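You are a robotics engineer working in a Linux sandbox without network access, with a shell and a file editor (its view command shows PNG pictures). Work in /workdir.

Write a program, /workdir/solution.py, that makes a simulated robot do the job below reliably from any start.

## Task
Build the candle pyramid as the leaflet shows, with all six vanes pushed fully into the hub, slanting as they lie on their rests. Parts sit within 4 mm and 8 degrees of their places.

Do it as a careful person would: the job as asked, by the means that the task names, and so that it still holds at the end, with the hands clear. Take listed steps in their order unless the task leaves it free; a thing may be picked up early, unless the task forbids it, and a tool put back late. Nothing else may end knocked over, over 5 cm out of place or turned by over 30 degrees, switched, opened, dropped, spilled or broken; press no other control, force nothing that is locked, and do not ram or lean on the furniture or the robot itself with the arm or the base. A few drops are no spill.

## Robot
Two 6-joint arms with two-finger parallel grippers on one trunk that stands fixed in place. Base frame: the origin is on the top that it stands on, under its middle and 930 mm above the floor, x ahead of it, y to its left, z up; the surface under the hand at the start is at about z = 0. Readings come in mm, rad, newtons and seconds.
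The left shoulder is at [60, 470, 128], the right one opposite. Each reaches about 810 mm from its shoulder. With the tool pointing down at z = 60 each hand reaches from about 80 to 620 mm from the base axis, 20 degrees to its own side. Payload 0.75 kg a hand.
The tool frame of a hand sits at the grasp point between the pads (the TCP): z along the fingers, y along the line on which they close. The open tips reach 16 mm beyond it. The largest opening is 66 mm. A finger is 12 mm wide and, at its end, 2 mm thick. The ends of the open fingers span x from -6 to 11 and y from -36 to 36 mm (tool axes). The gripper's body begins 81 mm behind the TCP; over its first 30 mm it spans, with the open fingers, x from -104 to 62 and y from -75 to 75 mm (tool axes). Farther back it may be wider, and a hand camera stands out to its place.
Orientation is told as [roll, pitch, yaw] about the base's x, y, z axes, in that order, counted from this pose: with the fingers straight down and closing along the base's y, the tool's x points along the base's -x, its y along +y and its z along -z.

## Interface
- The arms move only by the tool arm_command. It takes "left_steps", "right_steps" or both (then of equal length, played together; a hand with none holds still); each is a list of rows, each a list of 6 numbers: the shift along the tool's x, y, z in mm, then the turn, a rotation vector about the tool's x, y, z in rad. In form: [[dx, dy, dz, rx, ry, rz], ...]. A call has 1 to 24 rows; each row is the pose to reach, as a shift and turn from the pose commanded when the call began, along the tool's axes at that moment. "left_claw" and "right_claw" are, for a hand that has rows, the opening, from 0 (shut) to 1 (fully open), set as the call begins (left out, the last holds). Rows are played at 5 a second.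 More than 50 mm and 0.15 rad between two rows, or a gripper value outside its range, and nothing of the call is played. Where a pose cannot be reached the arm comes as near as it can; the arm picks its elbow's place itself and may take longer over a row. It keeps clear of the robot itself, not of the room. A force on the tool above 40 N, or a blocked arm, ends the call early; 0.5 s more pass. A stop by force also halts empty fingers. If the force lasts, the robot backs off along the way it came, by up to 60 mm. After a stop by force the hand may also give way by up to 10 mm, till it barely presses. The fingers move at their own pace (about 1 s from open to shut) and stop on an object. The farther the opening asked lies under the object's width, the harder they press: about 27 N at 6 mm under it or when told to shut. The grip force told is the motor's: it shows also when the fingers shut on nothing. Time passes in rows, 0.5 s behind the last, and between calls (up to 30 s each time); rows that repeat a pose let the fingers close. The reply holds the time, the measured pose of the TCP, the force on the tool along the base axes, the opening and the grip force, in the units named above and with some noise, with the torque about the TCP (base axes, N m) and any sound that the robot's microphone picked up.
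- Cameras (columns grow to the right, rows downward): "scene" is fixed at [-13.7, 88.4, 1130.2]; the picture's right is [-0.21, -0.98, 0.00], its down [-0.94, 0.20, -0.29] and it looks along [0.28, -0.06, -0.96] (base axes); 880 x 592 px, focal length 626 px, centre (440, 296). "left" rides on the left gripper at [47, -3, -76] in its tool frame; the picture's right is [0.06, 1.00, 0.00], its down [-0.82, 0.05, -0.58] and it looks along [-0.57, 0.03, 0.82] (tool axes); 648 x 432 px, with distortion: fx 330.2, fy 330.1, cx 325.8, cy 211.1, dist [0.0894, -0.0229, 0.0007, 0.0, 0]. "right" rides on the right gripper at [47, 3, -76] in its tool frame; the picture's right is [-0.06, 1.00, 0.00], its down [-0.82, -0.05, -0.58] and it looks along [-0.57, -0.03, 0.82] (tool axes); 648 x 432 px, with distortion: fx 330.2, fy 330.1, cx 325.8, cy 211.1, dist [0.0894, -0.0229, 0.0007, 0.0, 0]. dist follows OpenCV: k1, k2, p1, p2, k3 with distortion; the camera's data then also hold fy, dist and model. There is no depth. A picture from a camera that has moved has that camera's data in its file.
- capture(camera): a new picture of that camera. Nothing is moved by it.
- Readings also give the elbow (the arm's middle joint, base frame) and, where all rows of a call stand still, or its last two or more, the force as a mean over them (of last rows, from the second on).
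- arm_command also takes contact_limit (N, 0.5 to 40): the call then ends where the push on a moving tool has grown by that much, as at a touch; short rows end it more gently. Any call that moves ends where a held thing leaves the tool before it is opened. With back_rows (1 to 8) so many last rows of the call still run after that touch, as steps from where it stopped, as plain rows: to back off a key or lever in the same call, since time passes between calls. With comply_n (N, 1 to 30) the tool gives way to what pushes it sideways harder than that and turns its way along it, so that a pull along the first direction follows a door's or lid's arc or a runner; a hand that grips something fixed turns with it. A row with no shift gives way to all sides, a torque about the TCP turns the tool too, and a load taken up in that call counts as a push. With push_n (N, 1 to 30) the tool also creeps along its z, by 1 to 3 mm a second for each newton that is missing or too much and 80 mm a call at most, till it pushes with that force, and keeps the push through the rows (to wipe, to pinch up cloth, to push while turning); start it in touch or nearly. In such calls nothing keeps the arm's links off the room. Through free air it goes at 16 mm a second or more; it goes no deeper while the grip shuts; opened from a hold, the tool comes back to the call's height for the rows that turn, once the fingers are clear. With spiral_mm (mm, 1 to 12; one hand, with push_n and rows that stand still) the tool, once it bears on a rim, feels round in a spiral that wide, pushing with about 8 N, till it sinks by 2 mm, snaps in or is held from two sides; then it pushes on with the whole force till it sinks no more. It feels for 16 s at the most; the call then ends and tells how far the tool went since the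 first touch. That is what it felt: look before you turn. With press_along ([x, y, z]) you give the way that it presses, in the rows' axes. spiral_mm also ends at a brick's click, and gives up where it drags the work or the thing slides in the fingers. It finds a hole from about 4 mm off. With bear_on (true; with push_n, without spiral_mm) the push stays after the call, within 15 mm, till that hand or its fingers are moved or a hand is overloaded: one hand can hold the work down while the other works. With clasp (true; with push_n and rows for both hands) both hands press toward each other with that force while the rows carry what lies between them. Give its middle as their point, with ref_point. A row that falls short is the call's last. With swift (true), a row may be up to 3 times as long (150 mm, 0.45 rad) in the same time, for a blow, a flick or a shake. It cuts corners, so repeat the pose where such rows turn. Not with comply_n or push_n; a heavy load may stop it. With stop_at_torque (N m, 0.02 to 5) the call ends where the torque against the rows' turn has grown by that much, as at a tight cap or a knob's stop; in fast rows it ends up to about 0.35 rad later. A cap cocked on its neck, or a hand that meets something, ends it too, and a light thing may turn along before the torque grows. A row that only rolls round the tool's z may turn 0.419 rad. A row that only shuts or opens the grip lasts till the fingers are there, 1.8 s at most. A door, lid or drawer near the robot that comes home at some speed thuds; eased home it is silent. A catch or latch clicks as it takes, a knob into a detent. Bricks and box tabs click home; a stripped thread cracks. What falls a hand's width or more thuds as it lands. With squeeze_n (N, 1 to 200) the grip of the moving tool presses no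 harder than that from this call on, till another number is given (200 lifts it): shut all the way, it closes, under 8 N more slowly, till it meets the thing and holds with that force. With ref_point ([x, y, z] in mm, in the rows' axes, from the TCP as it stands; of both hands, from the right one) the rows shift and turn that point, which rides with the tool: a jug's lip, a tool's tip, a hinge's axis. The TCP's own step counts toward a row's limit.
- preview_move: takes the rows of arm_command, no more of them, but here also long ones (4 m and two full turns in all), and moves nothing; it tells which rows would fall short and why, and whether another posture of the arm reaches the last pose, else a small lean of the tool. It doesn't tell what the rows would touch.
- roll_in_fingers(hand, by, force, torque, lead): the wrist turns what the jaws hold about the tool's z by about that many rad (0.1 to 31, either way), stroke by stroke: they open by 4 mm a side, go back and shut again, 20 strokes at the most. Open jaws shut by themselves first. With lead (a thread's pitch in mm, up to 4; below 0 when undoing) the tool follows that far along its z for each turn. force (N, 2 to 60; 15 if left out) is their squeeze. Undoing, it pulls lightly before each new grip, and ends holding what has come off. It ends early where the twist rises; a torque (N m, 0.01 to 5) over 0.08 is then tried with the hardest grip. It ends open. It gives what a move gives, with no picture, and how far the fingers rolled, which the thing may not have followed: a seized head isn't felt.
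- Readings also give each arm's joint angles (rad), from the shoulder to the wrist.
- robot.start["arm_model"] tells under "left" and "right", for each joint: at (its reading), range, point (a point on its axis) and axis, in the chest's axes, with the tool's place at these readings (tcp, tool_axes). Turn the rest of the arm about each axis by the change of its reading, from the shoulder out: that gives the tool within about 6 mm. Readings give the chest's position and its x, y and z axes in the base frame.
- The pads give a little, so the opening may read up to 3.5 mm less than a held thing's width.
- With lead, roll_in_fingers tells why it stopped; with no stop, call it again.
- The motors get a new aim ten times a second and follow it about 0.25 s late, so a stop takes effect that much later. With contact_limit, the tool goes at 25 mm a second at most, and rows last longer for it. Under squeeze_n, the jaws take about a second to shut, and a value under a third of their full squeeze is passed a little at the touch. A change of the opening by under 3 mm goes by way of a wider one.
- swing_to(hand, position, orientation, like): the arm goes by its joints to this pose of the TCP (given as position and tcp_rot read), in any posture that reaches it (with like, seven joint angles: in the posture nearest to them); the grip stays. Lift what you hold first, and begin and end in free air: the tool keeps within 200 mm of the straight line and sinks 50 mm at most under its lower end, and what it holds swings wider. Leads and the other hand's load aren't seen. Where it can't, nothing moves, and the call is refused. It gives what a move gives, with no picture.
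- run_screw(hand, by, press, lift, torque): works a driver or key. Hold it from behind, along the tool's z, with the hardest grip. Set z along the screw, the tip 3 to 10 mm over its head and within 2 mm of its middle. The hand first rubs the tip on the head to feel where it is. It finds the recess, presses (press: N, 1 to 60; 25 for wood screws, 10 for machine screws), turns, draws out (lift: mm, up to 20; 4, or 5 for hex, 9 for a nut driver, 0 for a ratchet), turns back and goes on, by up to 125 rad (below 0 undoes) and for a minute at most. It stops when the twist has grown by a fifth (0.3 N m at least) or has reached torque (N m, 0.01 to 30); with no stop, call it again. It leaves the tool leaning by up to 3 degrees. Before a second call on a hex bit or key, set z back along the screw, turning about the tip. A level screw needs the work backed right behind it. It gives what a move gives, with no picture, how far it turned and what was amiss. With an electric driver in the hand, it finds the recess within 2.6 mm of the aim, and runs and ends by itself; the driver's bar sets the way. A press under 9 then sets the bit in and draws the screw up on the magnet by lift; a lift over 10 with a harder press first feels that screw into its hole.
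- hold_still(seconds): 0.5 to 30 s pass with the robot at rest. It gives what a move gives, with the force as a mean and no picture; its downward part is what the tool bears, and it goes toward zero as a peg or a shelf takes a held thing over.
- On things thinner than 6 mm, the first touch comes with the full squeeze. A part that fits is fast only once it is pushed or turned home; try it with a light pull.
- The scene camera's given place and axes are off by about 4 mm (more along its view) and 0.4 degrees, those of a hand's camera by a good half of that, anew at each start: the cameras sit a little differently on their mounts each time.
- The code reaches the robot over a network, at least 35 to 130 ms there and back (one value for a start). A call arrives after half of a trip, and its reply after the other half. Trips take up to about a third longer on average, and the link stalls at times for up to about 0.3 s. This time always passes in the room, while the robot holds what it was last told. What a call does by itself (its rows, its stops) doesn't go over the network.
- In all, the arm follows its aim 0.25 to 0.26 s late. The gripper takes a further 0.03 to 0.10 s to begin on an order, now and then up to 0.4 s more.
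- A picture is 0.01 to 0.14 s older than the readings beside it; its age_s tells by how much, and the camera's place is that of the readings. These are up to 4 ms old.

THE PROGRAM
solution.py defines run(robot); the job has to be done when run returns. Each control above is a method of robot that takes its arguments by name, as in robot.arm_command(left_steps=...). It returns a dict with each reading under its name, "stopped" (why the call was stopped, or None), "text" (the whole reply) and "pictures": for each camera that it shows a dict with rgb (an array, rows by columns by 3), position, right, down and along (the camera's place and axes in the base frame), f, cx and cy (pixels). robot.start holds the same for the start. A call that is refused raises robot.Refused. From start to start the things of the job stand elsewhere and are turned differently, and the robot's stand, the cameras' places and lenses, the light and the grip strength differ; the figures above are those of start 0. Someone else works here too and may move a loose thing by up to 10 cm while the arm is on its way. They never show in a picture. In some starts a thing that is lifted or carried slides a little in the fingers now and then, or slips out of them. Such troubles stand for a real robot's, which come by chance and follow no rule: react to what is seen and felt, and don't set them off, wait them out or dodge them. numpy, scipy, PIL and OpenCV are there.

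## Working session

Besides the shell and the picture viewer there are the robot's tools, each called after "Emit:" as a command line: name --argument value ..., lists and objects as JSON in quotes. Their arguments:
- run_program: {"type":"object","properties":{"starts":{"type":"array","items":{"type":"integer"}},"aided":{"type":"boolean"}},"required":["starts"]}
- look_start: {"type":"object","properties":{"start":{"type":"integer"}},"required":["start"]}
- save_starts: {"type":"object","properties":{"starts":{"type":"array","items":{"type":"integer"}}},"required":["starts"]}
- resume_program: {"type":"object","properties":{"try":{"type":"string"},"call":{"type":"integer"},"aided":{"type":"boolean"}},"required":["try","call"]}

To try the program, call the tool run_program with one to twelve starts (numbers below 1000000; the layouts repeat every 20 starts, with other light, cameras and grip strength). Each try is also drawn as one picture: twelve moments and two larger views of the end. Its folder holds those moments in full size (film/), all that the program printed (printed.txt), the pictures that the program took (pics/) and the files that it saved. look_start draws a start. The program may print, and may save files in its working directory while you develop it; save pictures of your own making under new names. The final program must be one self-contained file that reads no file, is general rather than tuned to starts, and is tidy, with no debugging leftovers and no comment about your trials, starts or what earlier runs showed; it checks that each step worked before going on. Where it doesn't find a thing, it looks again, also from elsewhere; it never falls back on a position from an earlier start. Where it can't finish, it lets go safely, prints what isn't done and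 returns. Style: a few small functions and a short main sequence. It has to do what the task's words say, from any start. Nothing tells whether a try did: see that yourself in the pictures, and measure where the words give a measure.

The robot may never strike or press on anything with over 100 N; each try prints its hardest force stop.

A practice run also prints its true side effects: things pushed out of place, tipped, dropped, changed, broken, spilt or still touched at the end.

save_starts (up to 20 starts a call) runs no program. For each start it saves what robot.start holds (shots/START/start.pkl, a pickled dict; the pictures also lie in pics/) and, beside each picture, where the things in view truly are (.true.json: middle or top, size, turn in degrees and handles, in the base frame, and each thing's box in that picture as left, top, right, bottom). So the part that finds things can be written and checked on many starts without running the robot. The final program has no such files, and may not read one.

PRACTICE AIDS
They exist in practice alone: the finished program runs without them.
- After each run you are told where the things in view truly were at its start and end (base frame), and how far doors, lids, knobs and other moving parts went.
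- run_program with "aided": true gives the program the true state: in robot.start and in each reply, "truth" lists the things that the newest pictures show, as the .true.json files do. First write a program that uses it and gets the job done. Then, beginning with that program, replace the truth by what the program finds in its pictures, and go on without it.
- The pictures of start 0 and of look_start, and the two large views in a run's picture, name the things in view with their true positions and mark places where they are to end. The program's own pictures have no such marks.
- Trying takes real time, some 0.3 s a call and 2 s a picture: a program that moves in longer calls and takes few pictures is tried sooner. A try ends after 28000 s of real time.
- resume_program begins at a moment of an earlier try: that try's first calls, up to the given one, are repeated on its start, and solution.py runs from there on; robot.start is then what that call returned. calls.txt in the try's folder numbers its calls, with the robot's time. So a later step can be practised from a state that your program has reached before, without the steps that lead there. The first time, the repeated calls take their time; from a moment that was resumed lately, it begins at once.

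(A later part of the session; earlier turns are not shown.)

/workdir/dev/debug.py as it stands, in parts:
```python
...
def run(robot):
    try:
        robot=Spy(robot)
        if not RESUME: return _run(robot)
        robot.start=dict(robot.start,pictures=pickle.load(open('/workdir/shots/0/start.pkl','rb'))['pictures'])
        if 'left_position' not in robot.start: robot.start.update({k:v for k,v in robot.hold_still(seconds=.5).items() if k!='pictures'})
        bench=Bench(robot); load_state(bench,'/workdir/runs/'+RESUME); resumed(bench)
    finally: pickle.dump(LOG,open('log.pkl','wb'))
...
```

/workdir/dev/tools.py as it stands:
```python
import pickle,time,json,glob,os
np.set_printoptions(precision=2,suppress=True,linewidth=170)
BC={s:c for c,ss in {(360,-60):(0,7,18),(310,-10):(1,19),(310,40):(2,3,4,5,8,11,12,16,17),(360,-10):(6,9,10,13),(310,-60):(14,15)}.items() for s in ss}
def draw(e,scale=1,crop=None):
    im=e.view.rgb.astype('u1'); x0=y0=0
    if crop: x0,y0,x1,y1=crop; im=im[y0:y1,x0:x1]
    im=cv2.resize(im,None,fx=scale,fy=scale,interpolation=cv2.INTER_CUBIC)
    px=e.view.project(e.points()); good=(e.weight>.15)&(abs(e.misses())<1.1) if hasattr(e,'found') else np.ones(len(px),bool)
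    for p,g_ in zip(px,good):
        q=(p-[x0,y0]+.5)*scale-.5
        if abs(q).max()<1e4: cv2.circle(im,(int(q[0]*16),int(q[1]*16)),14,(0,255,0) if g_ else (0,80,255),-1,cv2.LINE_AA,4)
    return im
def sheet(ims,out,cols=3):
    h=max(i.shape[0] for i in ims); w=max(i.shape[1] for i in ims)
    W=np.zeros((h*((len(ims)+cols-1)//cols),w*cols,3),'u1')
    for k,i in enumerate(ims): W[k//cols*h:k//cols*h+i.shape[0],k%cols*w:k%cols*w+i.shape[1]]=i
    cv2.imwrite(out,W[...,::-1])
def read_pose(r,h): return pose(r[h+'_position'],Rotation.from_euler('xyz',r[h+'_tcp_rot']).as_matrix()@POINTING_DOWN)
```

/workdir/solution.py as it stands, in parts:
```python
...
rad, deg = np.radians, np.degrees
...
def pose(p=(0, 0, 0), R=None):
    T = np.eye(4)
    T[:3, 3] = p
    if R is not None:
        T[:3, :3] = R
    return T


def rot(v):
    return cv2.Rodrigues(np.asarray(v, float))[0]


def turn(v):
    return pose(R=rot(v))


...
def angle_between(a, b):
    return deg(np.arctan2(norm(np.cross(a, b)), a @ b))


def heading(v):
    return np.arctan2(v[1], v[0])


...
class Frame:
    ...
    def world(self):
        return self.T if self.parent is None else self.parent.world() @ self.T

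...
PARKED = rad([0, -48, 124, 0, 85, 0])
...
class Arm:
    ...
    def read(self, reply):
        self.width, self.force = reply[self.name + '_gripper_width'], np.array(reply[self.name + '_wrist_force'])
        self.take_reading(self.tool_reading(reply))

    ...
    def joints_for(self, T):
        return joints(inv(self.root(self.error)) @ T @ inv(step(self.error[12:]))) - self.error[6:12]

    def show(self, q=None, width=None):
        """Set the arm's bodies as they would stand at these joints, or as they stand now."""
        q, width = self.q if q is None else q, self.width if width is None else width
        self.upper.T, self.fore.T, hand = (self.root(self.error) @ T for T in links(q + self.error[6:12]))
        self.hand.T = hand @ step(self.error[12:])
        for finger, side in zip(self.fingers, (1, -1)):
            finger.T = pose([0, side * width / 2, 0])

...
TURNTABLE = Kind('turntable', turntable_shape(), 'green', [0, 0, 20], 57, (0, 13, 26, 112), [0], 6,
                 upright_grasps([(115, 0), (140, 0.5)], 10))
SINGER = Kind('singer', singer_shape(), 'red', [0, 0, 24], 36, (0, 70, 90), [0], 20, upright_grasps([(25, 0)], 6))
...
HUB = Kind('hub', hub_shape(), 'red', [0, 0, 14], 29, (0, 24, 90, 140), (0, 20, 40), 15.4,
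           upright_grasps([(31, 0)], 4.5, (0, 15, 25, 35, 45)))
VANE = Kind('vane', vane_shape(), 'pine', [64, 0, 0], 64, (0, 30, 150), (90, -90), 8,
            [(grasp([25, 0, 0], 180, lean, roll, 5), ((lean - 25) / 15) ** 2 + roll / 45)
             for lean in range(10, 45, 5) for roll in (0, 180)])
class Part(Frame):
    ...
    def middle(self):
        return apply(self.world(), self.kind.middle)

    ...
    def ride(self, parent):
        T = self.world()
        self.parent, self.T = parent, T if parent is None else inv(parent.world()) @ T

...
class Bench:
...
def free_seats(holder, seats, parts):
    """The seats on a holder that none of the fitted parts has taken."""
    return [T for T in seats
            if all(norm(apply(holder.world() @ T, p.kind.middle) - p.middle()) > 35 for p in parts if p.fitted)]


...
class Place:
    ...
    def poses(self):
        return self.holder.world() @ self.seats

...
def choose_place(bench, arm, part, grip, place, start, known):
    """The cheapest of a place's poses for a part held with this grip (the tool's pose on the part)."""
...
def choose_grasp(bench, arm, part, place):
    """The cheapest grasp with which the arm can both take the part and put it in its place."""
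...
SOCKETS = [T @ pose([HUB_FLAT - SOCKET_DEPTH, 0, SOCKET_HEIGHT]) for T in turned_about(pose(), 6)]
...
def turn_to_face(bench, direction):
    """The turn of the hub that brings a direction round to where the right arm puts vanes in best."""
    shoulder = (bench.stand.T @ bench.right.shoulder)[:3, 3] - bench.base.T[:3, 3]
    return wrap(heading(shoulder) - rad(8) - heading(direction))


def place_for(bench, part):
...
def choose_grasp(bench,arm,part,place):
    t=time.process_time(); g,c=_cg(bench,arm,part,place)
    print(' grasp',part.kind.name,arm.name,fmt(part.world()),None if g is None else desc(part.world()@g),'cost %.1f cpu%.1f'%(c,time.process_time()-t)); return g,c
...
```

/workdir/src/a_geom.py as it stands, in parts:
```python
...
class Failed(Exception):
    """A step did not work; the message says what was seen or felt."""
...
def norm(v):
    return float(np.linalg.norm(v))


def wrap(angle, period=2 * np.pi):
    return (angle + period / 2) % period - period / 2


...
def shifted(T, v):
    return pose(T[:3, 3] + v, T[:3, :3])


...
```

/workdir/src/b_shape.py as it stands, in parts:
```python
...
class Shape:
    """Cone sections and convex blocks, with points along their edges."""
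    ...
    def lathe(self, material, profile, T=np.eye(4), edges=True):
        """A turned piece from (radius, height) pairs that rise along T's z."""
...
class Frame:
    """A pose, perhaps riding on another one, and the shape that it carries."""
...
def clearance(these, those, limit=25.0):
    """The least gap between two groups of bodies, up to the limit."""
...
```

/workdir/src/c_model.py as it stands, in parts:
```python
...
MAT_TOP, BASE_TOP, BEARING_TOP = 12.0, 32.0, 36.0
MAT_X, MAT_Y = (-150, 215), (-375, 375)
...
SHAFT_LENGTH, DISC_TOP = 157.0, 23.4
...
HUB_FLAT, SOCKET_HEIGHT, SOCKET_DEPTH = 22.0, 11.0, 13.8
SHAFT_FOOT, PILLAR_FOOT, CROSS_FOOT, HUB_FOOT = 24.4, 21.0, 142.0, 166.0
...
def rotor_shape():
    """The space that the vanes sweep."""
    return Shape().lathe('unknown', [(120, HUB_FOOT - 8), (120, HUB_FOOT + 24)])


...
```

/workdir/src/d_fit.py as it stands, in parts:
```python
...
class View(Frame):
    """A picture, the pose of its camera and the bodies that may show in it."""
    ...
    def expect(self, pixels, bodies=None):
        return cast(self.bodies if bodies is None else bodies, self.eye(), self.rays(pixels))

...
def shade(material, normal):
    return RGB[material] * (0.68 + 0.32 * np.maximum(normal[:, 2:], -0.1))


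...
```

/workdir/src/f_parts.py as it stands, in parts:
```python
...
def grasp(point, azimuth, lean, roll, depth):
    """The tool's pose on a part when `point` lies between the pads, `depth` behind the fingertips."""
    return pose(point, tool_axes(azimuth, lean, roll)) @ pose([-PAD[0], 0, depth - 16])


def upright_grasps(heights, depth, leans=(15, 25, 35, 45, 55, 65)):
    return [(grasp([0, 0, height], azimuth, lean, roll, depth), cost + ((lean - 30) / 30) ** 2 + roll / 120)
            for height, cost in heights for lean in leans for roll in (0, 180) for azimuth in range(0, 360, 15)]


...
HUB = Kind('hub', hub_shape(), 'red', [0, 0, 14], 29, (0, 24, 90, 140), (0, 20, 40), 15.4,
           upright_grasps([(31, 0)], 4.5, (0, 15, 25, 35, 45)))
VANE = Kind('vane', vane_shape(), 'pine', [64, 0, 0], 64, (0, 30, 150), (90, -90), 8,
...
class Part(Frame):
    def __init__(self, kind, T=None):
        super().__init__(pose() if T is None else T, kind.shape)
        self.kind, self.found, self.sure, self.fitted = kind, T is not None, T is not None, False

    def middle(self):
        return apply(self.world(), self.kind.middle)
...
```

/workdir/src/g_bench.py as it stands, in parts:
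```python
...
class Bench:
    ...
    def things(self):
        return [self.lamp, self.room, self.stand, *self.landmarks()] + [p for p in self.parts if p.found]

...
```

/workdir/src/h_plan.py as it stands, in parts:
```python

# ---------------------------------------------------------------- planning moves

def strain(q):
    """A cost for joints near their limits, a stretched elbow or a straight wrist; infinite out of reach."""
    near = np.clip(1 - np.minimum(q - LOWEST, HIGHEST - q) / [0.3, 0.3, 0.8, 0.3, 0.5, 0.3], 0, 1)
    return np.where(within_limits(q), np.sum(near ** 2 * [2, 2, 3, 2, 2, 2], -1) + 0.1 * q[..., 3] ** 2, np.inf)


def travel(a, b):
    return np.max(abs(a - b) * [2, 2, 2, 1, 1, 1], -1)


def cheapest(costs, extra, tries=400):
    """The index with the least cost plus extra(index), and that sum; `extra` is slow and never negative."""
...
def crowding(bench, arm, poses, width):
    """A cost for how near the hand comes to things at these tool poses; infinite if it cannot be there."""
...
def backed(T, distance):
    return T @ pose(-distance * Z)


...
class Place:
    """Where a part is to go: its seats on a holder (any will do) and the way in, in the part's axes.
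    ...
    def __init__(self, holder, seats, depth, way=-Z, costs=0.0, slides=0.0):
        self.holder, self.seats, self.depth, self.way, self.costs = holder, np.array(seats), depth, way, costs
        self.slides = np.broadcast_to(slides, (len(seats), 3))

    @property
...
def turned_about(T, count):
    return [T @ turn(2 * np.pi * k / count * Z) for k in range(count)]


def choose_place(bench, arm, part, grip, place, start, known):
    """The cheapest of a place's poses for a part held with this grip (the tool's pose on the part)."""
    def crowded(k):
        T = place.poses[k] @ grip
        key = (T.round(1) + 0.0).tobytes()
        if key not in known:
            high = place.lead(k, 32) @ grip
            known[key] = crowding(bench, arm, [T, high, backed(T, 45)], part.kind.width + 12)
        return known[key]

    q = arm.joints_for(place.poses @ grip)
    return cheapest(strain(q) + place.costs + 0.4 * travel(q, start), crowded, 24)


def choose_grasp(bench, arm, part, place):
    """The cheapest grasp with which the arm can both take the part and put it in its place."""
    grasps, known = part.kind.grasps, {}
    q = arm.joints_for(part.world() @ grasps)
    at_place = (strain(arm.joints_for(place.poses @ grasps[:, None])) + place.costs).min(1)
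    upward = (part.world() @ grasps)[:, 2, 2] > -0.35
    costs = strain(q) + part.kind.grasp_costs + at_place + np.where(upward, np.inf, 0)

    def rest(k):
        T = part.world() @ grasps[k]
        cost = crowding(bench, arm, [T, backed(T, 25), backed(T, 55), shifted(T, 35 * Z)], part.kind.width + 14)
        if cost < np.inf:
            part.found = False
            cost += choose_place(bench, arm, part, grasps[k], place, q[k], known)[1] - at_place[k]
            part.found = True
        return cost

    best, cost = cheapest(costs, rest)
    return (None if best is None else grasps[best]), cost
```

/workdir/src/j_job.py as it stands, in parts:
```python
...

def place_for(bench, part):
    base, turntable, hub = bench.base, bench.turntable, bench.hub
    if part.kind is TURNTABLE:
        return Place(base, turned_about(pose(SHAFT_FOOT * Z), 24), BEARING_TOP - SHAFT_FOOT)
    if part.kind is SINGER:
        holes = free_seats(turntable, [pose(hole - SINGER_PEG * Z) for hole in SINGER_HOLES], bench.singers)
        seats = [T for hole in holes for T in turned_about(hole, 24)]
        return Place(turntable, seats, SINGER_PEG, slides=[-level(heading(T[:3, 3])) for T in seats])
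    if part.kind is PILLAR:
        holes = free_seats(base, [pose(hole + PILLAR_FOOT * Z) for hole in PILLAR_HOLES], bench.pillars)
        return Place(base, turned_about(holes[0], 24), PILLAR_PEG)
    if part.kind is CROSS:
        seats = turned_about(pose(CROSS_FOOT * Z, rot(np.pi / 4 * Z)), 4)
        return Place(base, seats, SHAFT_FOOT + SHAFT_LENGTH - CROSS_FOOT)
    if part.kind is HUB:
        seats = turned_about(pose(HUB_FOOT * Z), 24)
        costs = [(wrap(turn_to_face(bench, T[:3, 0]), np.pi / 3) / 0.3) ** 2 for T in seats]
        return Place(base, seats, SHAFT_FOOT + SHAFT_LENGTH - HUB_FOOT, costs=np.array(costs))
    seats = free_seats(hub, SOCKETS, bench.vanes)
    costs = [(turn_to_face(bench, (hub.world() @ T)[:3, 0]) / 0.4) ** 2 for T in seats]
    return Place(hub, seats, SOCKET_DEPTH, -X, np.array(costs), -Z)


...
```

View /tmp/v.png

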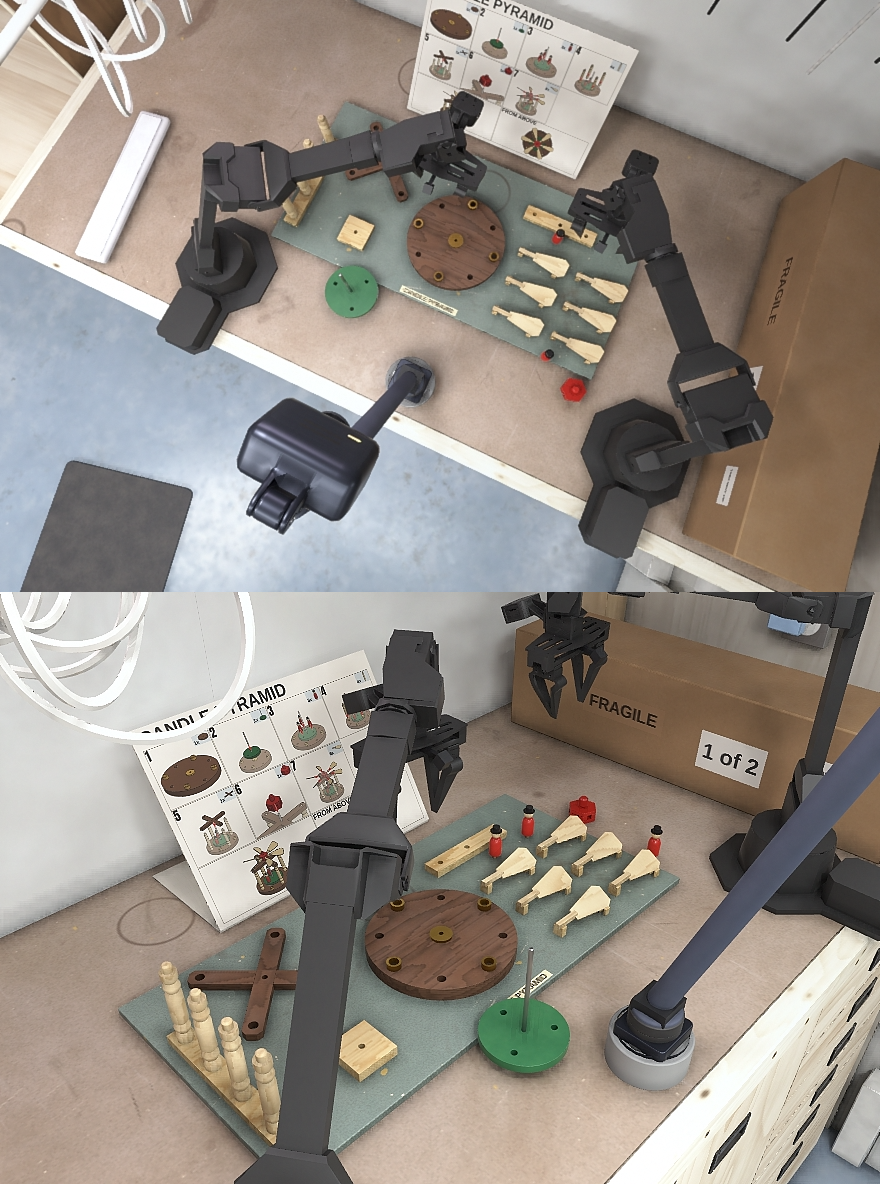

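```bash
cd /workdir; export OMP_NUM_THREADS=1; cat > dev/plan.py <<'E'
"Offline: grasp planning on the true layouts."
import sys,os,glob
src=''.join(open(f).read() for f in sorted(glob.glob('/workdir/src/[a-y]_*.py')))+open('/workdir/dev/tools.py').read(); exec(compile(src,'solution.py','exec'))
class R0:
    def __init__(s,st): s.start=st
def true_bench(s):
    st=pickle.load(open(f'/workdir/shots/{s}/start.pkl','rb')); b=Bench(R0(st)); b.stand.T=pose(-np.r_[BC[s],0]); tr={}
    for c in ('scene','left','right'):
        for t in json.load(open(f'/workdir/shots/{s}/pics/000_{c}.true.json'))['things']: tr[t['name'],tuple(t['centre'])]=t
    for name,ps in (('green turntable',[b.turntable]),('vane hub',[b.hub]),('carol singer',b.singers)):
        for p,t in zip(ps,[t for t in tr.values() if t['name']==name]):
            R=rot(rad(t['yaw'])*Z)@rot(rad(t['tilt'])*Y); p.T=pose(np.array(t['centre'])-np.r_[BC[s],0]-R@(sum(p.kind.shape.bounds)/2),R); p.found=p.sure=True
    for a in b.arms: a.q=PARKED.copy(); a.show()
    return b
def desc(T): return 'az%.0f lean%.0f %s'%(deg(heading(T[:3,2])),angle_between(T[:3,2],-Z),'up' if T[2,0]>0 else 'dn')
def seat(b,p,place,k):
    p.parent=None; p.T=place.poses[k]; p.fitted=True; p.ride(place.holder)
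if __name__=='__main__':
  for s in map(int,sys.argv[1:]):
    b=true_bench(s); out=f'{s}:'
    for p in [b.turntable,*b.singers,*b.pillars,b.cross,b.hub,*b.vanes]:
        if not p.found: continue
        place=place_for(b,p); t=time.time()
        g,c,a=min((choose_grasp(b,a,p,place)+(a,) for a in ([b.right] if p.kind is VANE else b.arms)),key=lambda c:c[1])
        if g is None: k=0; out+=f' | {p.kind.name[:3]} NONE {p.middle().round()}'
        else:
            G=p.world()@g; p.found=False; k,_=choose_place(b,a,p,g,place,a.joints_for(G),{}); p.found=True
            out+=f' | {p.kind.name[:3]} {a.name[0]} {c:.1f}'+(f' ({desc(G)}>{desc(place.poses[k]@g)})' if p.kind in (SINGER,HUB,TURNTABLE) else '')
        seat(b,p,place,k)
        if p.kind is VANE:
            f=free_seats(b.hub,SOCKETS,b.vanes)
            if f: b.hub.T=turn(min([turn_to_face(b,(b.hub.world()@T)[:3,0]) for T in f],key=lambda a:abs(a-.2))*Z)@b.hub.T
    print(out,flush=True)
E
(time python3 dev/plan.py 0 1 2 3 4 5 6 7 8 9) > /tmp/p1.txt 2>&1 & python3 dev/plan.py 10 11 12 13 14 15 16 17 18 19 > /tmp/p2.txt 2>&1; wait; cat /tmp/p1.txt /tmp/p2.txt
```

```text
0: | tur r 1.0 (az90 lean33 dn>az90 lean45 dn) | sin r 0.2 (az88 lean35 dn>az120 lean35 dn) | sin r 0.9 (az139 lean35 dn>az105 lean35 dn) | sin r 0.8 (az-74 lean35 dn>az-15 lean35 dn) | pil l 3.4 | pil l 0.8 | pil l 0.8 | pil l 0.5 | cro l 1.0 | hub r 1.5 (az-41 lean15 dn>az75 lean15 dn) | van r 1.4 | van r 1.9 | van r 1.6 | van r 1.3 | van r 1.5 | van r 2.2
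1: | tur l 0.6 (az13 lean9 dn>az-45 lean35 dn) | sin r 0.4 (az164 lean35 dn>az150 lean35 dn) | sin r 0.5 (az-22 lean35 dn>az30 lean35 dn) | sin r 1.6 (az-95 lean45 dn>az-15 lean45 dn) | pil l 2.0 | pil l 1.0 | pil l 0.6 | pil l 0.5 | cro l 0.8 | hub r 1.8 (az-97 lean15 dn>az45 lean15 dn) | van r 1.3 | van r 1.4 | van r 1.7 | van r 1.3 | van r 1.8 | van r 2.6
2: | tur l 0.5 (az163 lean35 dn>az-120 lean35 dn) | sin NONE [ 143. -423.   10.] | sin r 0.6 (az-173 lean35 dn>az105 lean35 dn) | sin l 3.1 (az-93 lean55 dn>az-150 lean55 dn) | pil l 1.7 | pil l 1.0 | pil l 0.7 | pil l 0.6 | cro l 0.8 | hub r 2.6 (az-60 lean35 dn>az45 lean35 dn) | van r 1.2 | van r 1.4 | van r 1.6 | van r 1.3 | van r 1.7 | van r 2.4
3: | tur l 0.5 (az178 lean35 dn>az-105 lean35 dn) | sin r 0.4 (az61 lean25 dn>az30 lean25 dn) | sin NONE [  76. -174.   22.] | sin r 0.3 (az84 lean35 dn>az105 lean35 dn) | pil l 1.7 | pil l 1.0 | pil l 0.7 | pil l 0.6 | cro l 0.8 | hub r 1.8 (az-60 lean25 dn>az45 lean25 dn) | van r 1.2 | van r 1.4 | van r 1.6 | van r 1.3 | van r 1.7 | van r 2.4
4: | tur l 0.6 (az168 lean9 dn>az-90 lean35 dn) | sin r 0.5 (az-138 lean35 dn>az135 lean35 dn) | sin r 1.0 (az-97 lean35 dn>az30 lean35 dn) | sin l 0.7 (az-66 lean35 dn>az-105 lean35 dn) | pil l 1.7 | pil l 1.0 | pil l 0.7 | pil l 0.6 | cro l 0.8 | hub r 1.8 (az-123 lean7 up>az75 lean25 dn) | van r 1.2 | van r 1.4 | van r 1.6 | van r 1.3 | van r 1.7 | van r 2.4
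5: | tur l 0.4 (az3 lean22 dn>az-15 lean35 dn) | sin r 0.7 (az140 lean35 dn>az105 lean35 dn) | sin r 0.4 (az-33 lean35 dn>az30 lean35 dn) | sin r 1.2 (az-77 lean45 dn>az-0 lean45 dn) | pil l 1.7 | pil l 1.0 | pil l 0.7 | pil l 0.6 | cro l 0.8 | hub r 1.9 (az-60 lean25 dn>az45 lean25 dn) | van r 1.3 | van r 1.4 | van r 1.6 | van r 1.3 | van r 1.7 | van r 2.4
6: | tur r 0.5 (az111 lean23 dn>az60 lean35 dn) | sin l 0.3 (az-72 lean35 dn>az-105 lean35 dn) | sin r 0.4 (az140 lean35 dn>az120 lean35 dn) | sin l 0.2 (az-43 lean35 dn>az-15 lean35 dn) | pil l 2.4 | pil l 0.7 | pil l 0.6 | pil l 0.5 | cro l 1.1 | hub r 1.7 (az-45 lean25 dn>az30 lean25 dn) | van r 1.4 | van r 1.5 | van r 1.5 | van r 1.3 | van r 1.4 | van r 2.1
7: | tur l 0.6 (az30 lean35 dn>az-30 lean35 dn) | sin r 0.4 (az-45 lean35 dn>az15 lean35 dn) | sin r 2.9 (az90 lean35 up>az-15 lean55 dn) | sin r 0.5 (az131 lean35 dn>az135 lean35 dn) | pil l 4.4 | pil l 0.8 | pil l 0.8 | pil l 0.5 | cro l 1.0 | hub r 1.6 (az-25 lean15 dn>az60 lean15 dn) | van r 1.4 | van r 1.9 | van r 1.6 | van r 1.3 | van r 1.5 | van r 2.2
8: | tur l 1.0 (az157 lean23 dn>az-105 lean35 dn) | sin r 0.4 (az-11 lean35 dn>az30 lean35 dn) | sin r 1.6 (az-88 lean35 up>az105 lean55 dn) | sin NONE [  73. -258.   22.] | pil l 1.7 | pil l 1.0 | pil l 0.7 | pil l 0.6 | cro l 0.8 | hub r 2.1 (az59 lean36 dn>az75 lean25 dn) | van r 1.3 | van r 1.4 | van r 1.6 | van r 1.3 | van r 1.7 | van r 2.4
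9: | tur l 0.6 (az54 lean35 dn>az-15 lean35 dn) | sin r 0.4 (az70 lean35 dn>az105 lean35 dn) | sin r 0.6 (az-71 lean35 dn>az15 lean35 dn) | sin NONE [ 130. -250.   39.] | pil l 2.4 | pil l 0.7 | pil l 0.6 | pil l 0.5 | cro l 1.1 | hub r 2.2 (az-93 lean40 dn>az30 lean25 dn) | van r 1.4 | van r 1.5 | van r 1.5 | van r 1.3 | van r 1.4 | van r 2.1

real	2m1.246s
user	1m59.738s
sys	0m0.226s
10: | tur l 0.6 (az-90 lean10 dn>az-60 lean35 dn) | sin l 0.4 (az-53 lean35 dn>az0 lean35 dn) | sin r 2.4 (az180 lean25 up>az135 lean65 dn) | sin NONE [-196. -373.   10.] | pil l 2.4 | pil l 0.7 | pil l 0.6 | pil l 0.5 | cro l 1.1 | hub r 1.6 (az-45 lean25 dn>az30 lean25 dn) | van r 1.4 | van r 1.5 | van r 1.5 | van r 1.3 | van r 1.4 | van r 2.1
11: | tur l 1.2 (az-130 lean7 up>az-105 lean25 dn) | sin r 0.3 (az-15 lean35 dn>az30 lean35 dn) | sin r 0.3 (az105 lean35 dn>az120 lean35 dn) | pil l 1.7 | pil l 1.0 | pil l 0.7 | pil l 0.6 | cro l 0.8 | hub r 2.8 (az-65 lean35 dn>az45 lean35 dn) | van r 1.3 | van r 1.4 | van r 1.6 | van r 1.3 | van r 1.7 | van r 2.4
12: | tur l 0.9 (az-83 lean12 dn>az-60 lean25 dn) | sin r 0.4 (az7 lean35 dn>az30 lean35 dn) | sin r 0.3 (az88 lean35 dn>az120 lean35 dn) | sin NONE [ 134. -347.   36.] | pil l 1.7 | pil l 1.0 | pil l 0.7 | pil l 0.6 | cro l 0.8 | hub r 1.8 (az-88 lean25 dn>az45 lean25 dn) | van r 1.3 | van r 1.4 | van r 1.6 | van r 1.3 | van r 1.7 | van r 2.4
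13: | tur l 1.3 (az-165 lean30 dn>az-90 lean35 dn) | sin l 0.4 (az-74 lean35 dn>az-120 lean35 dn) | sin r 2.4 (az-175 lean25 up>az120 lean65 dn) | sin l 0.3 (az-37 lean35 dn>az-0 lean35 dn) | pil l 2.4 | pil l 0.7 | pil l 0.6 | pil l 0.5 | cro l 1.1 | hub r 1.6 (az-45 lean25 dn>az30 lean25 dn) | van r 1.4 | van r 1.5 | van r 1.5 | van r 1.3 | van r 1.4 | van r 2.1
14: | tur l 1.4 (az6 lean24 dn>az-30 lean35 dn) | sin r 2.0 (az90 lean35 up>az-30 lean55 dn) | sin r 0.5 (az175 lean35 dn>az120 lean35 dn) | sin r 1.6 (az-90 lean35 up>az135 lean55 dn) | pil l 2.9 | pil l 1.0 | pil l 0.8 | pil l 0.5 | cro l 1.0 | hub r 1.7 (az-34 lean15 dn>az90 lean15 dn) | van r 1.5 | van r 1.6 | van r 2.0 | van r 1.4 | van r 1.9 | van r 2.9
15: | tur r 0.4 (az53 lean35 dn>az-15 lean35 dn) | sin r 2.1 (az90 lean35 up>az-15 lean55 dn) | sin r 0.4 (az127 lean35 dn>az90 lean35 dn) | sin r 1.7 (az-150 lean35 dn>az150 lean35 dn) | pil l 2.9 | pil l 1.0 | pil l 0.8 | pil l 0.5 | cro l 1.0 | hub r 2.1 (az-140 lean25 dn>az15 lean25 dn) | van r 1.5 | van r 1.6 | van r 2.0 | van r 1.4 | van r 1.9 | van r 2.9
16: | tur r 0.3 (az97 lean25 dn>az60 lean25 dn) | sin r 0.5 (az152 lean35 dn>az120 lean35 dn) | sin r 0.5 (az-77 lean35 dn>az15 lean35 dn) | sin NONE [ -81. -404.   24.] | pil l 1.7 | pil l 1.0 | pil l 0.7 | pil l 0.6 | cro l 0.8 | hub r 1.9 (az-95 lean25 dn>az45 lean25 dn) | van r 1.3 | van r 1.4 | van r 1.6 | van r 1.3 | van r 1.7 | van r 2.4
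17: | tur l 0.5 (az-165 lean35 dn>az-120 lean35 dn) | sin r 0.2 (az86 lean35 dn>az105 lean35 dn) | sin r 1.1 (az-113 lean25 dn>az30 lean25 dn) | sin NONE [  92. -252.   36.] | pil l 1.7 | pil l 1.0 | pil l 0.7 | pil l 0.6 | cro l 0.8 | hub r 2.1 (az-35 lean25 dn>az45 lean25 dn) | van r 1.2 | van r 1.4 | van r 1.6 | van r 1.3 | van r 1.7 | van r 2.4
18: | tur r 0.5 (az98 lean50 dn>az75 lean25 dn) | sin l 0.3 (az-44 lean35 dn>az-15 lean35 dn) | sin r 0.4 (az150 lean35 dn>az135 lean35 dn) | sin r 0.8 (az141 lean35 dn>az135 lean35 dn) | pil l 3.4 | pil l 0.8 | pil l 0.8 | pil l 0.5 | cro l 1.0 | hub r 2.1 (az132 lean25 dn>az90 lean25 dn) | van r 1.4 | van r 1.9 | van r 1.6 | van r 1.3 | van r 1.5 | van r 2.2
19: | tur l 0.6 (az42 lean9 dn>az-30 lean35 dn) | sin l 6.3 (az-86 lean25 dn>az15 lean65 up) | sin r 0.5 (az167 lean35 dn>az135 lean35 dn) | sin r 1.4 (az-95 lean35 dn>az-15 lean35 dn) | pil l 2.0 | pil l 1.0 | pil l 0.6 | pil l 0.5 | cro l 0.8 | hub r 1.8 (az-58 lean15 dn>az45 lean15 dn) | van r 1.3 | van r 1.4 | van r 1.7 | van r 1.3 | van r 1.8 | van r 2.6
```

```bash
cd /workdir; export OMP_NUM_THREADS=1; cp -r src bak/src_c; python3 - <<'E'
import re,pickle
st=pickle.load(open('shots/0/start.pkl','rb')); print([ (j['range']) for j in st['arm_model']['right']['joints']] if 'joints' in st['arm_model']['right'] else st['arm_model']['right'])
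def sub(f,a,b):
    s=open(f).read(); assert s.count(a)==1,(f,a,s.count(a)); open(f,'w').write(s.replace(a,b))
sub('src/f_parts.py',"def upright_grasps(heights, depth, leans=(15, 25, 35, 45, 55, 65)):","def upright_grasps(heights, depth, leans=(15, 25, 35, 45, 50, 55, 60, 65, 75, 90)):")
sub('src/f_parts.py',"upright_grasps([(31, 0)], 4.5, (0, 15, 25, 35, 45)))","upright_grasps([(31, 0)], 4.5, (0, 15, 25, 35, 45, 60, 75)))")
sub('src/f_parts.py',"        self.kind, self.found, self.sure, self.fitted = kind, T is not None, T is not None, False\n","        self.kind, self.found, self.sure, self.fitted = kind, T is not None, T is not None, False\n        self.setbacks = 0\n")
s=open('src/h_plan.py').read()
i=s.index('def choose_grasp')
s=s[:i]+'''def choose_grasp(bench, arm, part, place):
    """The cheapest grasp with which the arm can both take the part and put it in its place."""
    grasps, known = part.kind.grasps, place.known.setdefault(arm, {})
    q = arm.joints_for(part.world() @ grasps)
    costs = strain(q) + part.kind.grasp_costs + np.where((part.world() @ grasps)[:, 2, 2] > -0.35, np.inf, 0)
    at_place, can = np.zeros(len(grasps)), costs < np.inf
    at_place[can] = (strain(arm.joints_for(place.poses @ grasps[can, None])) + place.costs).min(1)

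    def rest(k):
        part.found = False
        cost = choose_place(bench, arm, part, grasps[k], place, q[k], known)[1] - at_place[k]
        part.found = True
        if cost < np.inf:
            T = part.world() @ grasps[k]
            cost += crowding(bench, arm, [T, backed(T, 25), backed(T, 55), shifted(T, 35 * Z)], part.kind.width + 14)
        return cost

    best, cost = cheapest(costs + at_place, rest, 900)
    return cost, arm, None if best is None else grasps[best]


def best_grasp(bench, part, place, arms):
    return min((choose_grasp(bench, arm, part, place) for arm in arms), key=lambda choice: choice[0])


def free_spots(bench, part):
    """Points on the mat or the table with room for the part, the nearest first."""
    room = Frame(pose(), Shape().lathe('unknown', [(part.kind.radius + 5, 3), (part.kind.radius + 5, 60)]))
    others = [b for b in bench.things() if b is not part] + [Frame(pose(), rotor_shape(), bench.base)]
    spots = []
    for x, y in itertools.product(range(-230, 200, 20), range(-440, 360, 20)):
        room.T = pose([x, y, MAT_TOP * (MAT_X[0] < x < MAT_X[1] and MAT_Y[0] < y < MAT_Y[1])])
        on_one_level = room.T[2, 3] == 0 or min(x - MAT_X[0], MAT_X[1] - x, y - MAT_Y[0], MAT_Y[1] - y) > 35
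        if on_one_level and clearance([room], others, 1) > 0:
            spots.append(room.T[:3, 3])
    chosen = []
    for spot in sorted(spots, key=lambda p: norm(p - part.middle())):
        if all(norm(spot - other) > 130 for other in chosen):
            chosen.append(spot)
    return chosen


def staging(bench, part, place, arms):
    """Where the part may be laid down, turned so that it can then be taken to its place."""
    here, parent, R = part.T, part.parent, part.lying
    height = -((part.shape.skin - part.kind.middle) @ R[2]).min()
    seats, costs = [], []
    for spot in free_spots(bench, part):
        for T in turned_about(pose(spot + height * Z), 12):
            part.T, part.parent = T @ pose(R=R) @ pose(-part.kind.middle), None
            cost = best_grasp(bench, part, place, arms)[0]
            if cost < AWKWARD:
                seats.append(part.T)
                costs.append(cost)
        if len(seats) > 11:
            break
    part.T, part.parent = here, parent
    if not seats:
        raise Failed(f'no place to lay the {part.kind.name} down')
    return Place(bench.mat, seats, 0, -R[2], 2 * np.array(costs))
'''
s=s.replace("        self.slides = np.broadcast_to(slides, (len(seats), 3))\n","        self.slides, self.known = np.broadcast_to(slides, (len(seats), 3)), {}\n")
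s=s.replace("# ---------------------------------------------------------------- planning moves\n","# ---------------------------------------------------------------- planning moves\n\nAWKWARD = 5.0       # a grasp that costs more than this is worth a change of grip\n\n")
s=s.replace("    return cheapest(strain(q) + place.costs + 0.4 * travel(q, start), crowded, 24)","    return cheapest(strain(q) + place.costs + 0.4 * travel(q, start), crowded, 40)")
open('src/h_plan.py','w').write(s)
sub('src/f_parts.py',"        self.setbacks = 0\n","        self.setbacks, self.lying = 0, self.T[:3, :3]\n")
sub('src/j_job.py',"""        return Place(base, turned_about(pose(SHAFT_FOOT * Z), 24), BEARING_TOP - SHAFT_FOOT)
""","""        seats = turned_about(pose(SHAFT_FOOT * Z), 24)
        return Place(base, seats, BEARING_TOP - SHAFT_FOOT, costs=facing_costs(bench, seats, 3))
""")
sub('src/j_job.py',"""        costs = [(wrap(turn_to_face(bench, T[:3, 0]), np.pi / 3) / 0.3) ** 2 for T in seats]
        return Place(base, seats, SHAFT_FOOT + SHAFT_LENGTH - HUB_FOOT, costs=np.array(costs))
""","""        return Place(base, seats, SHAFT_FOOT + SHAFT_LENGTH - HUB_FOOT, costs=facing_costs(bench, seats, 6))
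""")
sub('src/j_job.py',"""    costs = [(turn_to_face(bench, (hub.world() @ T)[:3, 0]) / 0.4) ** 2 for T in seats]
    return Place(hub, seats, SOCKET_DEPTH, -X, np.array(costs), -Z)
""","""    return Place(hub, seats, SOCKET_DEPTH, -X, facing_costs(bench, hub.world() @ seats, 1), -Z)
""")
sub('src/j_job.py',"def place_for(bench, part):","""def facing_costs(bench, poses, holes):
    \"\"\"A cost for how far from the right arm the nearest of so many holes round each pose faces.\"\"\"
    return np.array([(wrap(turn_to_face(bench, T[:3, 0]), 2 * np.pi / holes) / 0.35) ** 2 for T in poses])


def place_for(bench, part):""")
E
cat > /tmp/e.py <<'E'
s=open('dev/plan.py').read()
s=s.replace("g,c,a=min((choose_grasp(b,a,p,place)+(a,) for a in ([b.right] if p.kind is VANE else b.arms)),key=lambda c:c[1])",
"""arms=[b.right] if p.kind is VANE else b.arms; c,a,g=best_grasp(b,p,place,arms)
        if c>AWKWARD:
            p.lying=p.T[:3,:3]; t1=time.time(); sp=staging(b,p,place,arms); t2=time.time(); c1,a,g=best_grasp(b,p,sp,b.arms); out+=f' [STAGE {c:.1f} n{len(sp.seats)} c{c1:.1f} t{t1-t:.0f},{t2-t1:.0f},{time.time()-t2:.0f}'
            if g is not None:
                G=p.world()@g; p.found=False; k,_=choose_place(b,a,p,g,sp,a.joints_for(G),{}); p.found=True; p.T=sp.poses[k]; out+=f' {desc(G)} to {p.middle().round()}]'
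                c,a,g=best_grasp(b,p,place,arms)""")
s=s.replace("for p in [b.turntable,*b.singers,*b.pillars,b.cross,b.hub,*b.vanes]:","for p in [b.turntable,*sorted(b.singers,key=lambda p:p.T[2,2])]+([*b.pillars,b.cross,b.hub,*b.vanes] if os.environ.get('ALL') else []):")
open('dev/plan.py','w').write(s)
E
python3 /tmp/e.py; (time python3 dev/plan.py 0 1 2 3 4 5 6 7 8 9) > /tmp/p1.txt 2>&1 & python3 dev/plan.py 10 11 12 13 14 15 16 17 18 19 > /tmp/p2.txt 2>&1; wait; cat /tmp/p1.txt /tmp/p2.txt
```

```text
{'at': [0.18029, -0.207, 0.0, 1.58842, -0.00017, 1.77849, 0.17925], 'range': [[-3.05433, 3.05433], [-1.81514, 1.22173], [0.0, 0.0], [0.03491, 3.10669], [-3.05433, 3.05433], [-1.8326, 2.19911], [-3.05433, 3.05433]], 'point': [[60.0, -470.0, -48.0], [60.0, -470.0, 0.0], [60.0, -470.0, 0.0], [56.7, -470.6, 305.9], [249.9, -435.4, 343.5], [346.5, -417.8, 362.3], [344.6, -418.1, 257.6]], 'axis': [[0.0, 0.0, 1.0], [-0.1793, 0.9838, 0.0], [0.0, 0.0, 0.0], [-0.1793, 0.9838, 0.0], [0.9662, 0.1761, 0.1882], [-0.1792, 0.9838, -0.0001], [-0.0181, -0.0034, -0.9998]], 'slides': [False, False, False, False, False, False, False], 'tcp': [343.0, -418.5, 162.6], 'tool_axes': [[-0.9999, -0.0001, 0.0173], [-0.0002, 1.0, -0.0034], [-0.0173, -0.0034, -0.9998]]}
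0: | tur r 1.0 (az90 lean33 dn>az90 lean45 dn) | sin r 0.7 (az121 lean35 dn>az120 lean35 dn) | sin r 0.3 (az73 lean35 dn>az105 lean35 dn) | sin r 1.2 (az-131 lean35 dn>az-15 lean35 dn)
1: | tur l 1.0 (az13 lean9 dn>az-15 lean35 dn) | sin r 0.4 (az164 lean35 dn>az135 lean35 dn) | sin r 0.5 (az-82 lean35 dn>az15 lean35 dn) | sin r 0.8 (az-95 lean35 dn>az-15 lean35 dn)
2: | tur l 0.8 (az-152 lean25 dn>az-120 lean25 dn) [STAGE 5.8 n22 c7.7 t2,7,5 az10 lean15 dn to [  10. -420.   10.]] | sin r 1.4 (az160 lean40 up>az105 lean50 dn) | sin r 0.6 (az-53 lean35 dn>az15 lean35 dn) | sin r 0.6 (az-33 lean35 dn>az15 lean35 dn)
3: | tur l 0.7 (az148 lean35 dn>az-105 lean35 dn) [STAGE inf n15 cinf t3,8,3 | sin NONE [  76. -174.   22.] | sin r 0.4 (az91 lean25 dn>az60 lean25 dn) | sin r 0.4 (az99 lean35 dn>az120 lean35 dn)
4: | tur l 0.8 (az168 lean9 dn>az-120 lean35 dn) | sin r 0.8 (az143 lean35 dn>az120 lean35 dn) | sin l 0.5 (az-123 lean35 dn>az-105 lean35 dn) | sin r 0.4 (az99 lean35 dn>az120 lean35 dn)
5: | tur l 0.6 (az3 lean22 dn>az0 lean35 dn) | sin r 0.8 (az140 lean35 dn>az120 lean35 dn) | sin r 0.5 (az147 lean35 dn>az120 lean35 dn) | sin r 0.8 (az-62 lean35 dn>az15 lean35 dn)
6: | tur r 0.6 (az111 lean23 dn>az90 lean35 dn) | sin l 0.4 (az-72 lean35 dn>az-105 lean35 dn) | sin r 0.4 (az140 lean35 dn>az120 lean35 dn) | sin l 0.3 (az-13 lean35 dn>az-0 lean35 dn)
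7: | tur l 0.7 (az-165 lean35 dn>az-90 lean35 dn) | sin r 2.8 (az90 lean35 up>az-15 lean55 dn) | sin r 0.4 (az-45 lean35 dn>az15 lean35 dn) | sin r 0.5 (az131 lean35 dn>az135 lean35 dn)
8: | tur l 1.0 (az157 lean23 dn>az-105 lean35 dn) | sin r 1.3 (az-88 lean40 up>az105 lean50 dn) [STAGE inf n21 c9.3 t2,7,4 az-90 lean15 dn to [ 110. -320.   22.]] | sin r 1.7 (az-120 lean35 up>az120 lean55 dn) | sin r 0.7 (az-56 lean35 dn>az15 lean35 dn)
9: | tur l 0.7 (az174 lean35 dn>az-90 lean35 dn) | sin r 0.3 (az70 lean35 dn>az105 lean35 dn) | sin r 0.6 (az-71 lean35 dn>az-0 lean35 dn) | sin r 0.7 (az-60 lean35 dn>az-0 lean35 dn)

real	1m30.464s
user	1m29.956s
sys	0m0.132s
10: | tur r 0.8 (az90 lean50 dn>az45 lean25 dn) | sin r 2.1 (az180 lean30 up>az120 lean60 dn) | sin r 1.9 (az-88 lean40 up>az105 lean50 dn) | sin l 0.5 (az-68 lean35 dn>az-15 lean35 dn)
11: | tur l 1.2 (az-130 lean7 up>az-105 lean25 dn) | sin r 0.3 (az-15 lean35 dn>az30 lean35 dn) | sin r 0.3 (az105 lean35 dn>az120 lean35 dn)
12: | tur l 1.0 (az38 lean40 dn>az-15 lean35 dn) | sin l 0.3 (az-92 lean35 dn>az-120 lean35 dn) | sin r 0.3 (az7 lean35 dn>az30 lean35 dn) | sin r 0.8 (az-66 lean35 dn>az15 lean35 dn)
13: | tur l 1.3 (az179 lean27 dn>az-90 lean35 dn) | sin r 2.2 (az-175 lean30 up>az120 lean60 dn) | sin l 0.4 (az-74 lean35 dn>az-120 lean35 dn) | sin l 0.3 (az-37 lean35 dn>az-15 lean35 dn)
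14: | tur l 1.5 (az-11 lean7 up>az-30 lean25 dn) | sin r 1.9 (az90 lean40 up>az-30 lean50 dn) | sin r 1.4 (az-90 lean40 up>az150 lean50 dn) | sin r 0.4 (az-50 lean35 dn>az-15 lean35 dn)
15: | tur r 0.6 (az98 lean35 dn>az90 lean35 dn) | sin r 1.8 (az90 lean40 up>az-30 lean50 dn) | sin r 0.3 (az142 lean35 dn>az105 lean35 dn) | sin r 1.1 (az-150 lean35 dn>az105 lean35 dn)
16: | tur r 0.4 (az37 lean25 dn>az45 lean25 dn) | sin r 0.5 (az-28 lean35 dn>az30 lean35 dn) | sin r 0.4 (az148 lean35 dn>az120 lean35 dn) | sin r 1.8 (az-90 lean35 dn>az15 lean35 dn)
17: | tur l 0.7 (az30 lean35 dn>az-0 lean35 dn) | sin r 0.3 (az101 lean35 dn>az120 lean35 dn) | sin r 0.9 (az157 lean35 dn>az120 lean35 dn) | sin r 0.6 (az-68 lean35 dn>az15 lean35 dn)
18: | tur r 0.6 (az98 lean50 dn>az45 lean25 dn) | sin l 0.3 (az-44 lean35 dn>az-15 lean35 dn) | sin r 0.4 (az150 lean35 dn>az135 lean35 dn) | sin r 0.8 (az141 lean35 dn>az105 lean35 dn)
19: | tur l 0.9 (az42 lean9 dn>az-15 lean35 dn) | sin l 5.0 (az-86 lean30 up>az-0 lean60 dn) | sin r 0.5 (az167 lean35 dn>az135 lean35 dn) | sin r 1.1 (az-95 lean35 dn>az-0 lean35 dn)
```

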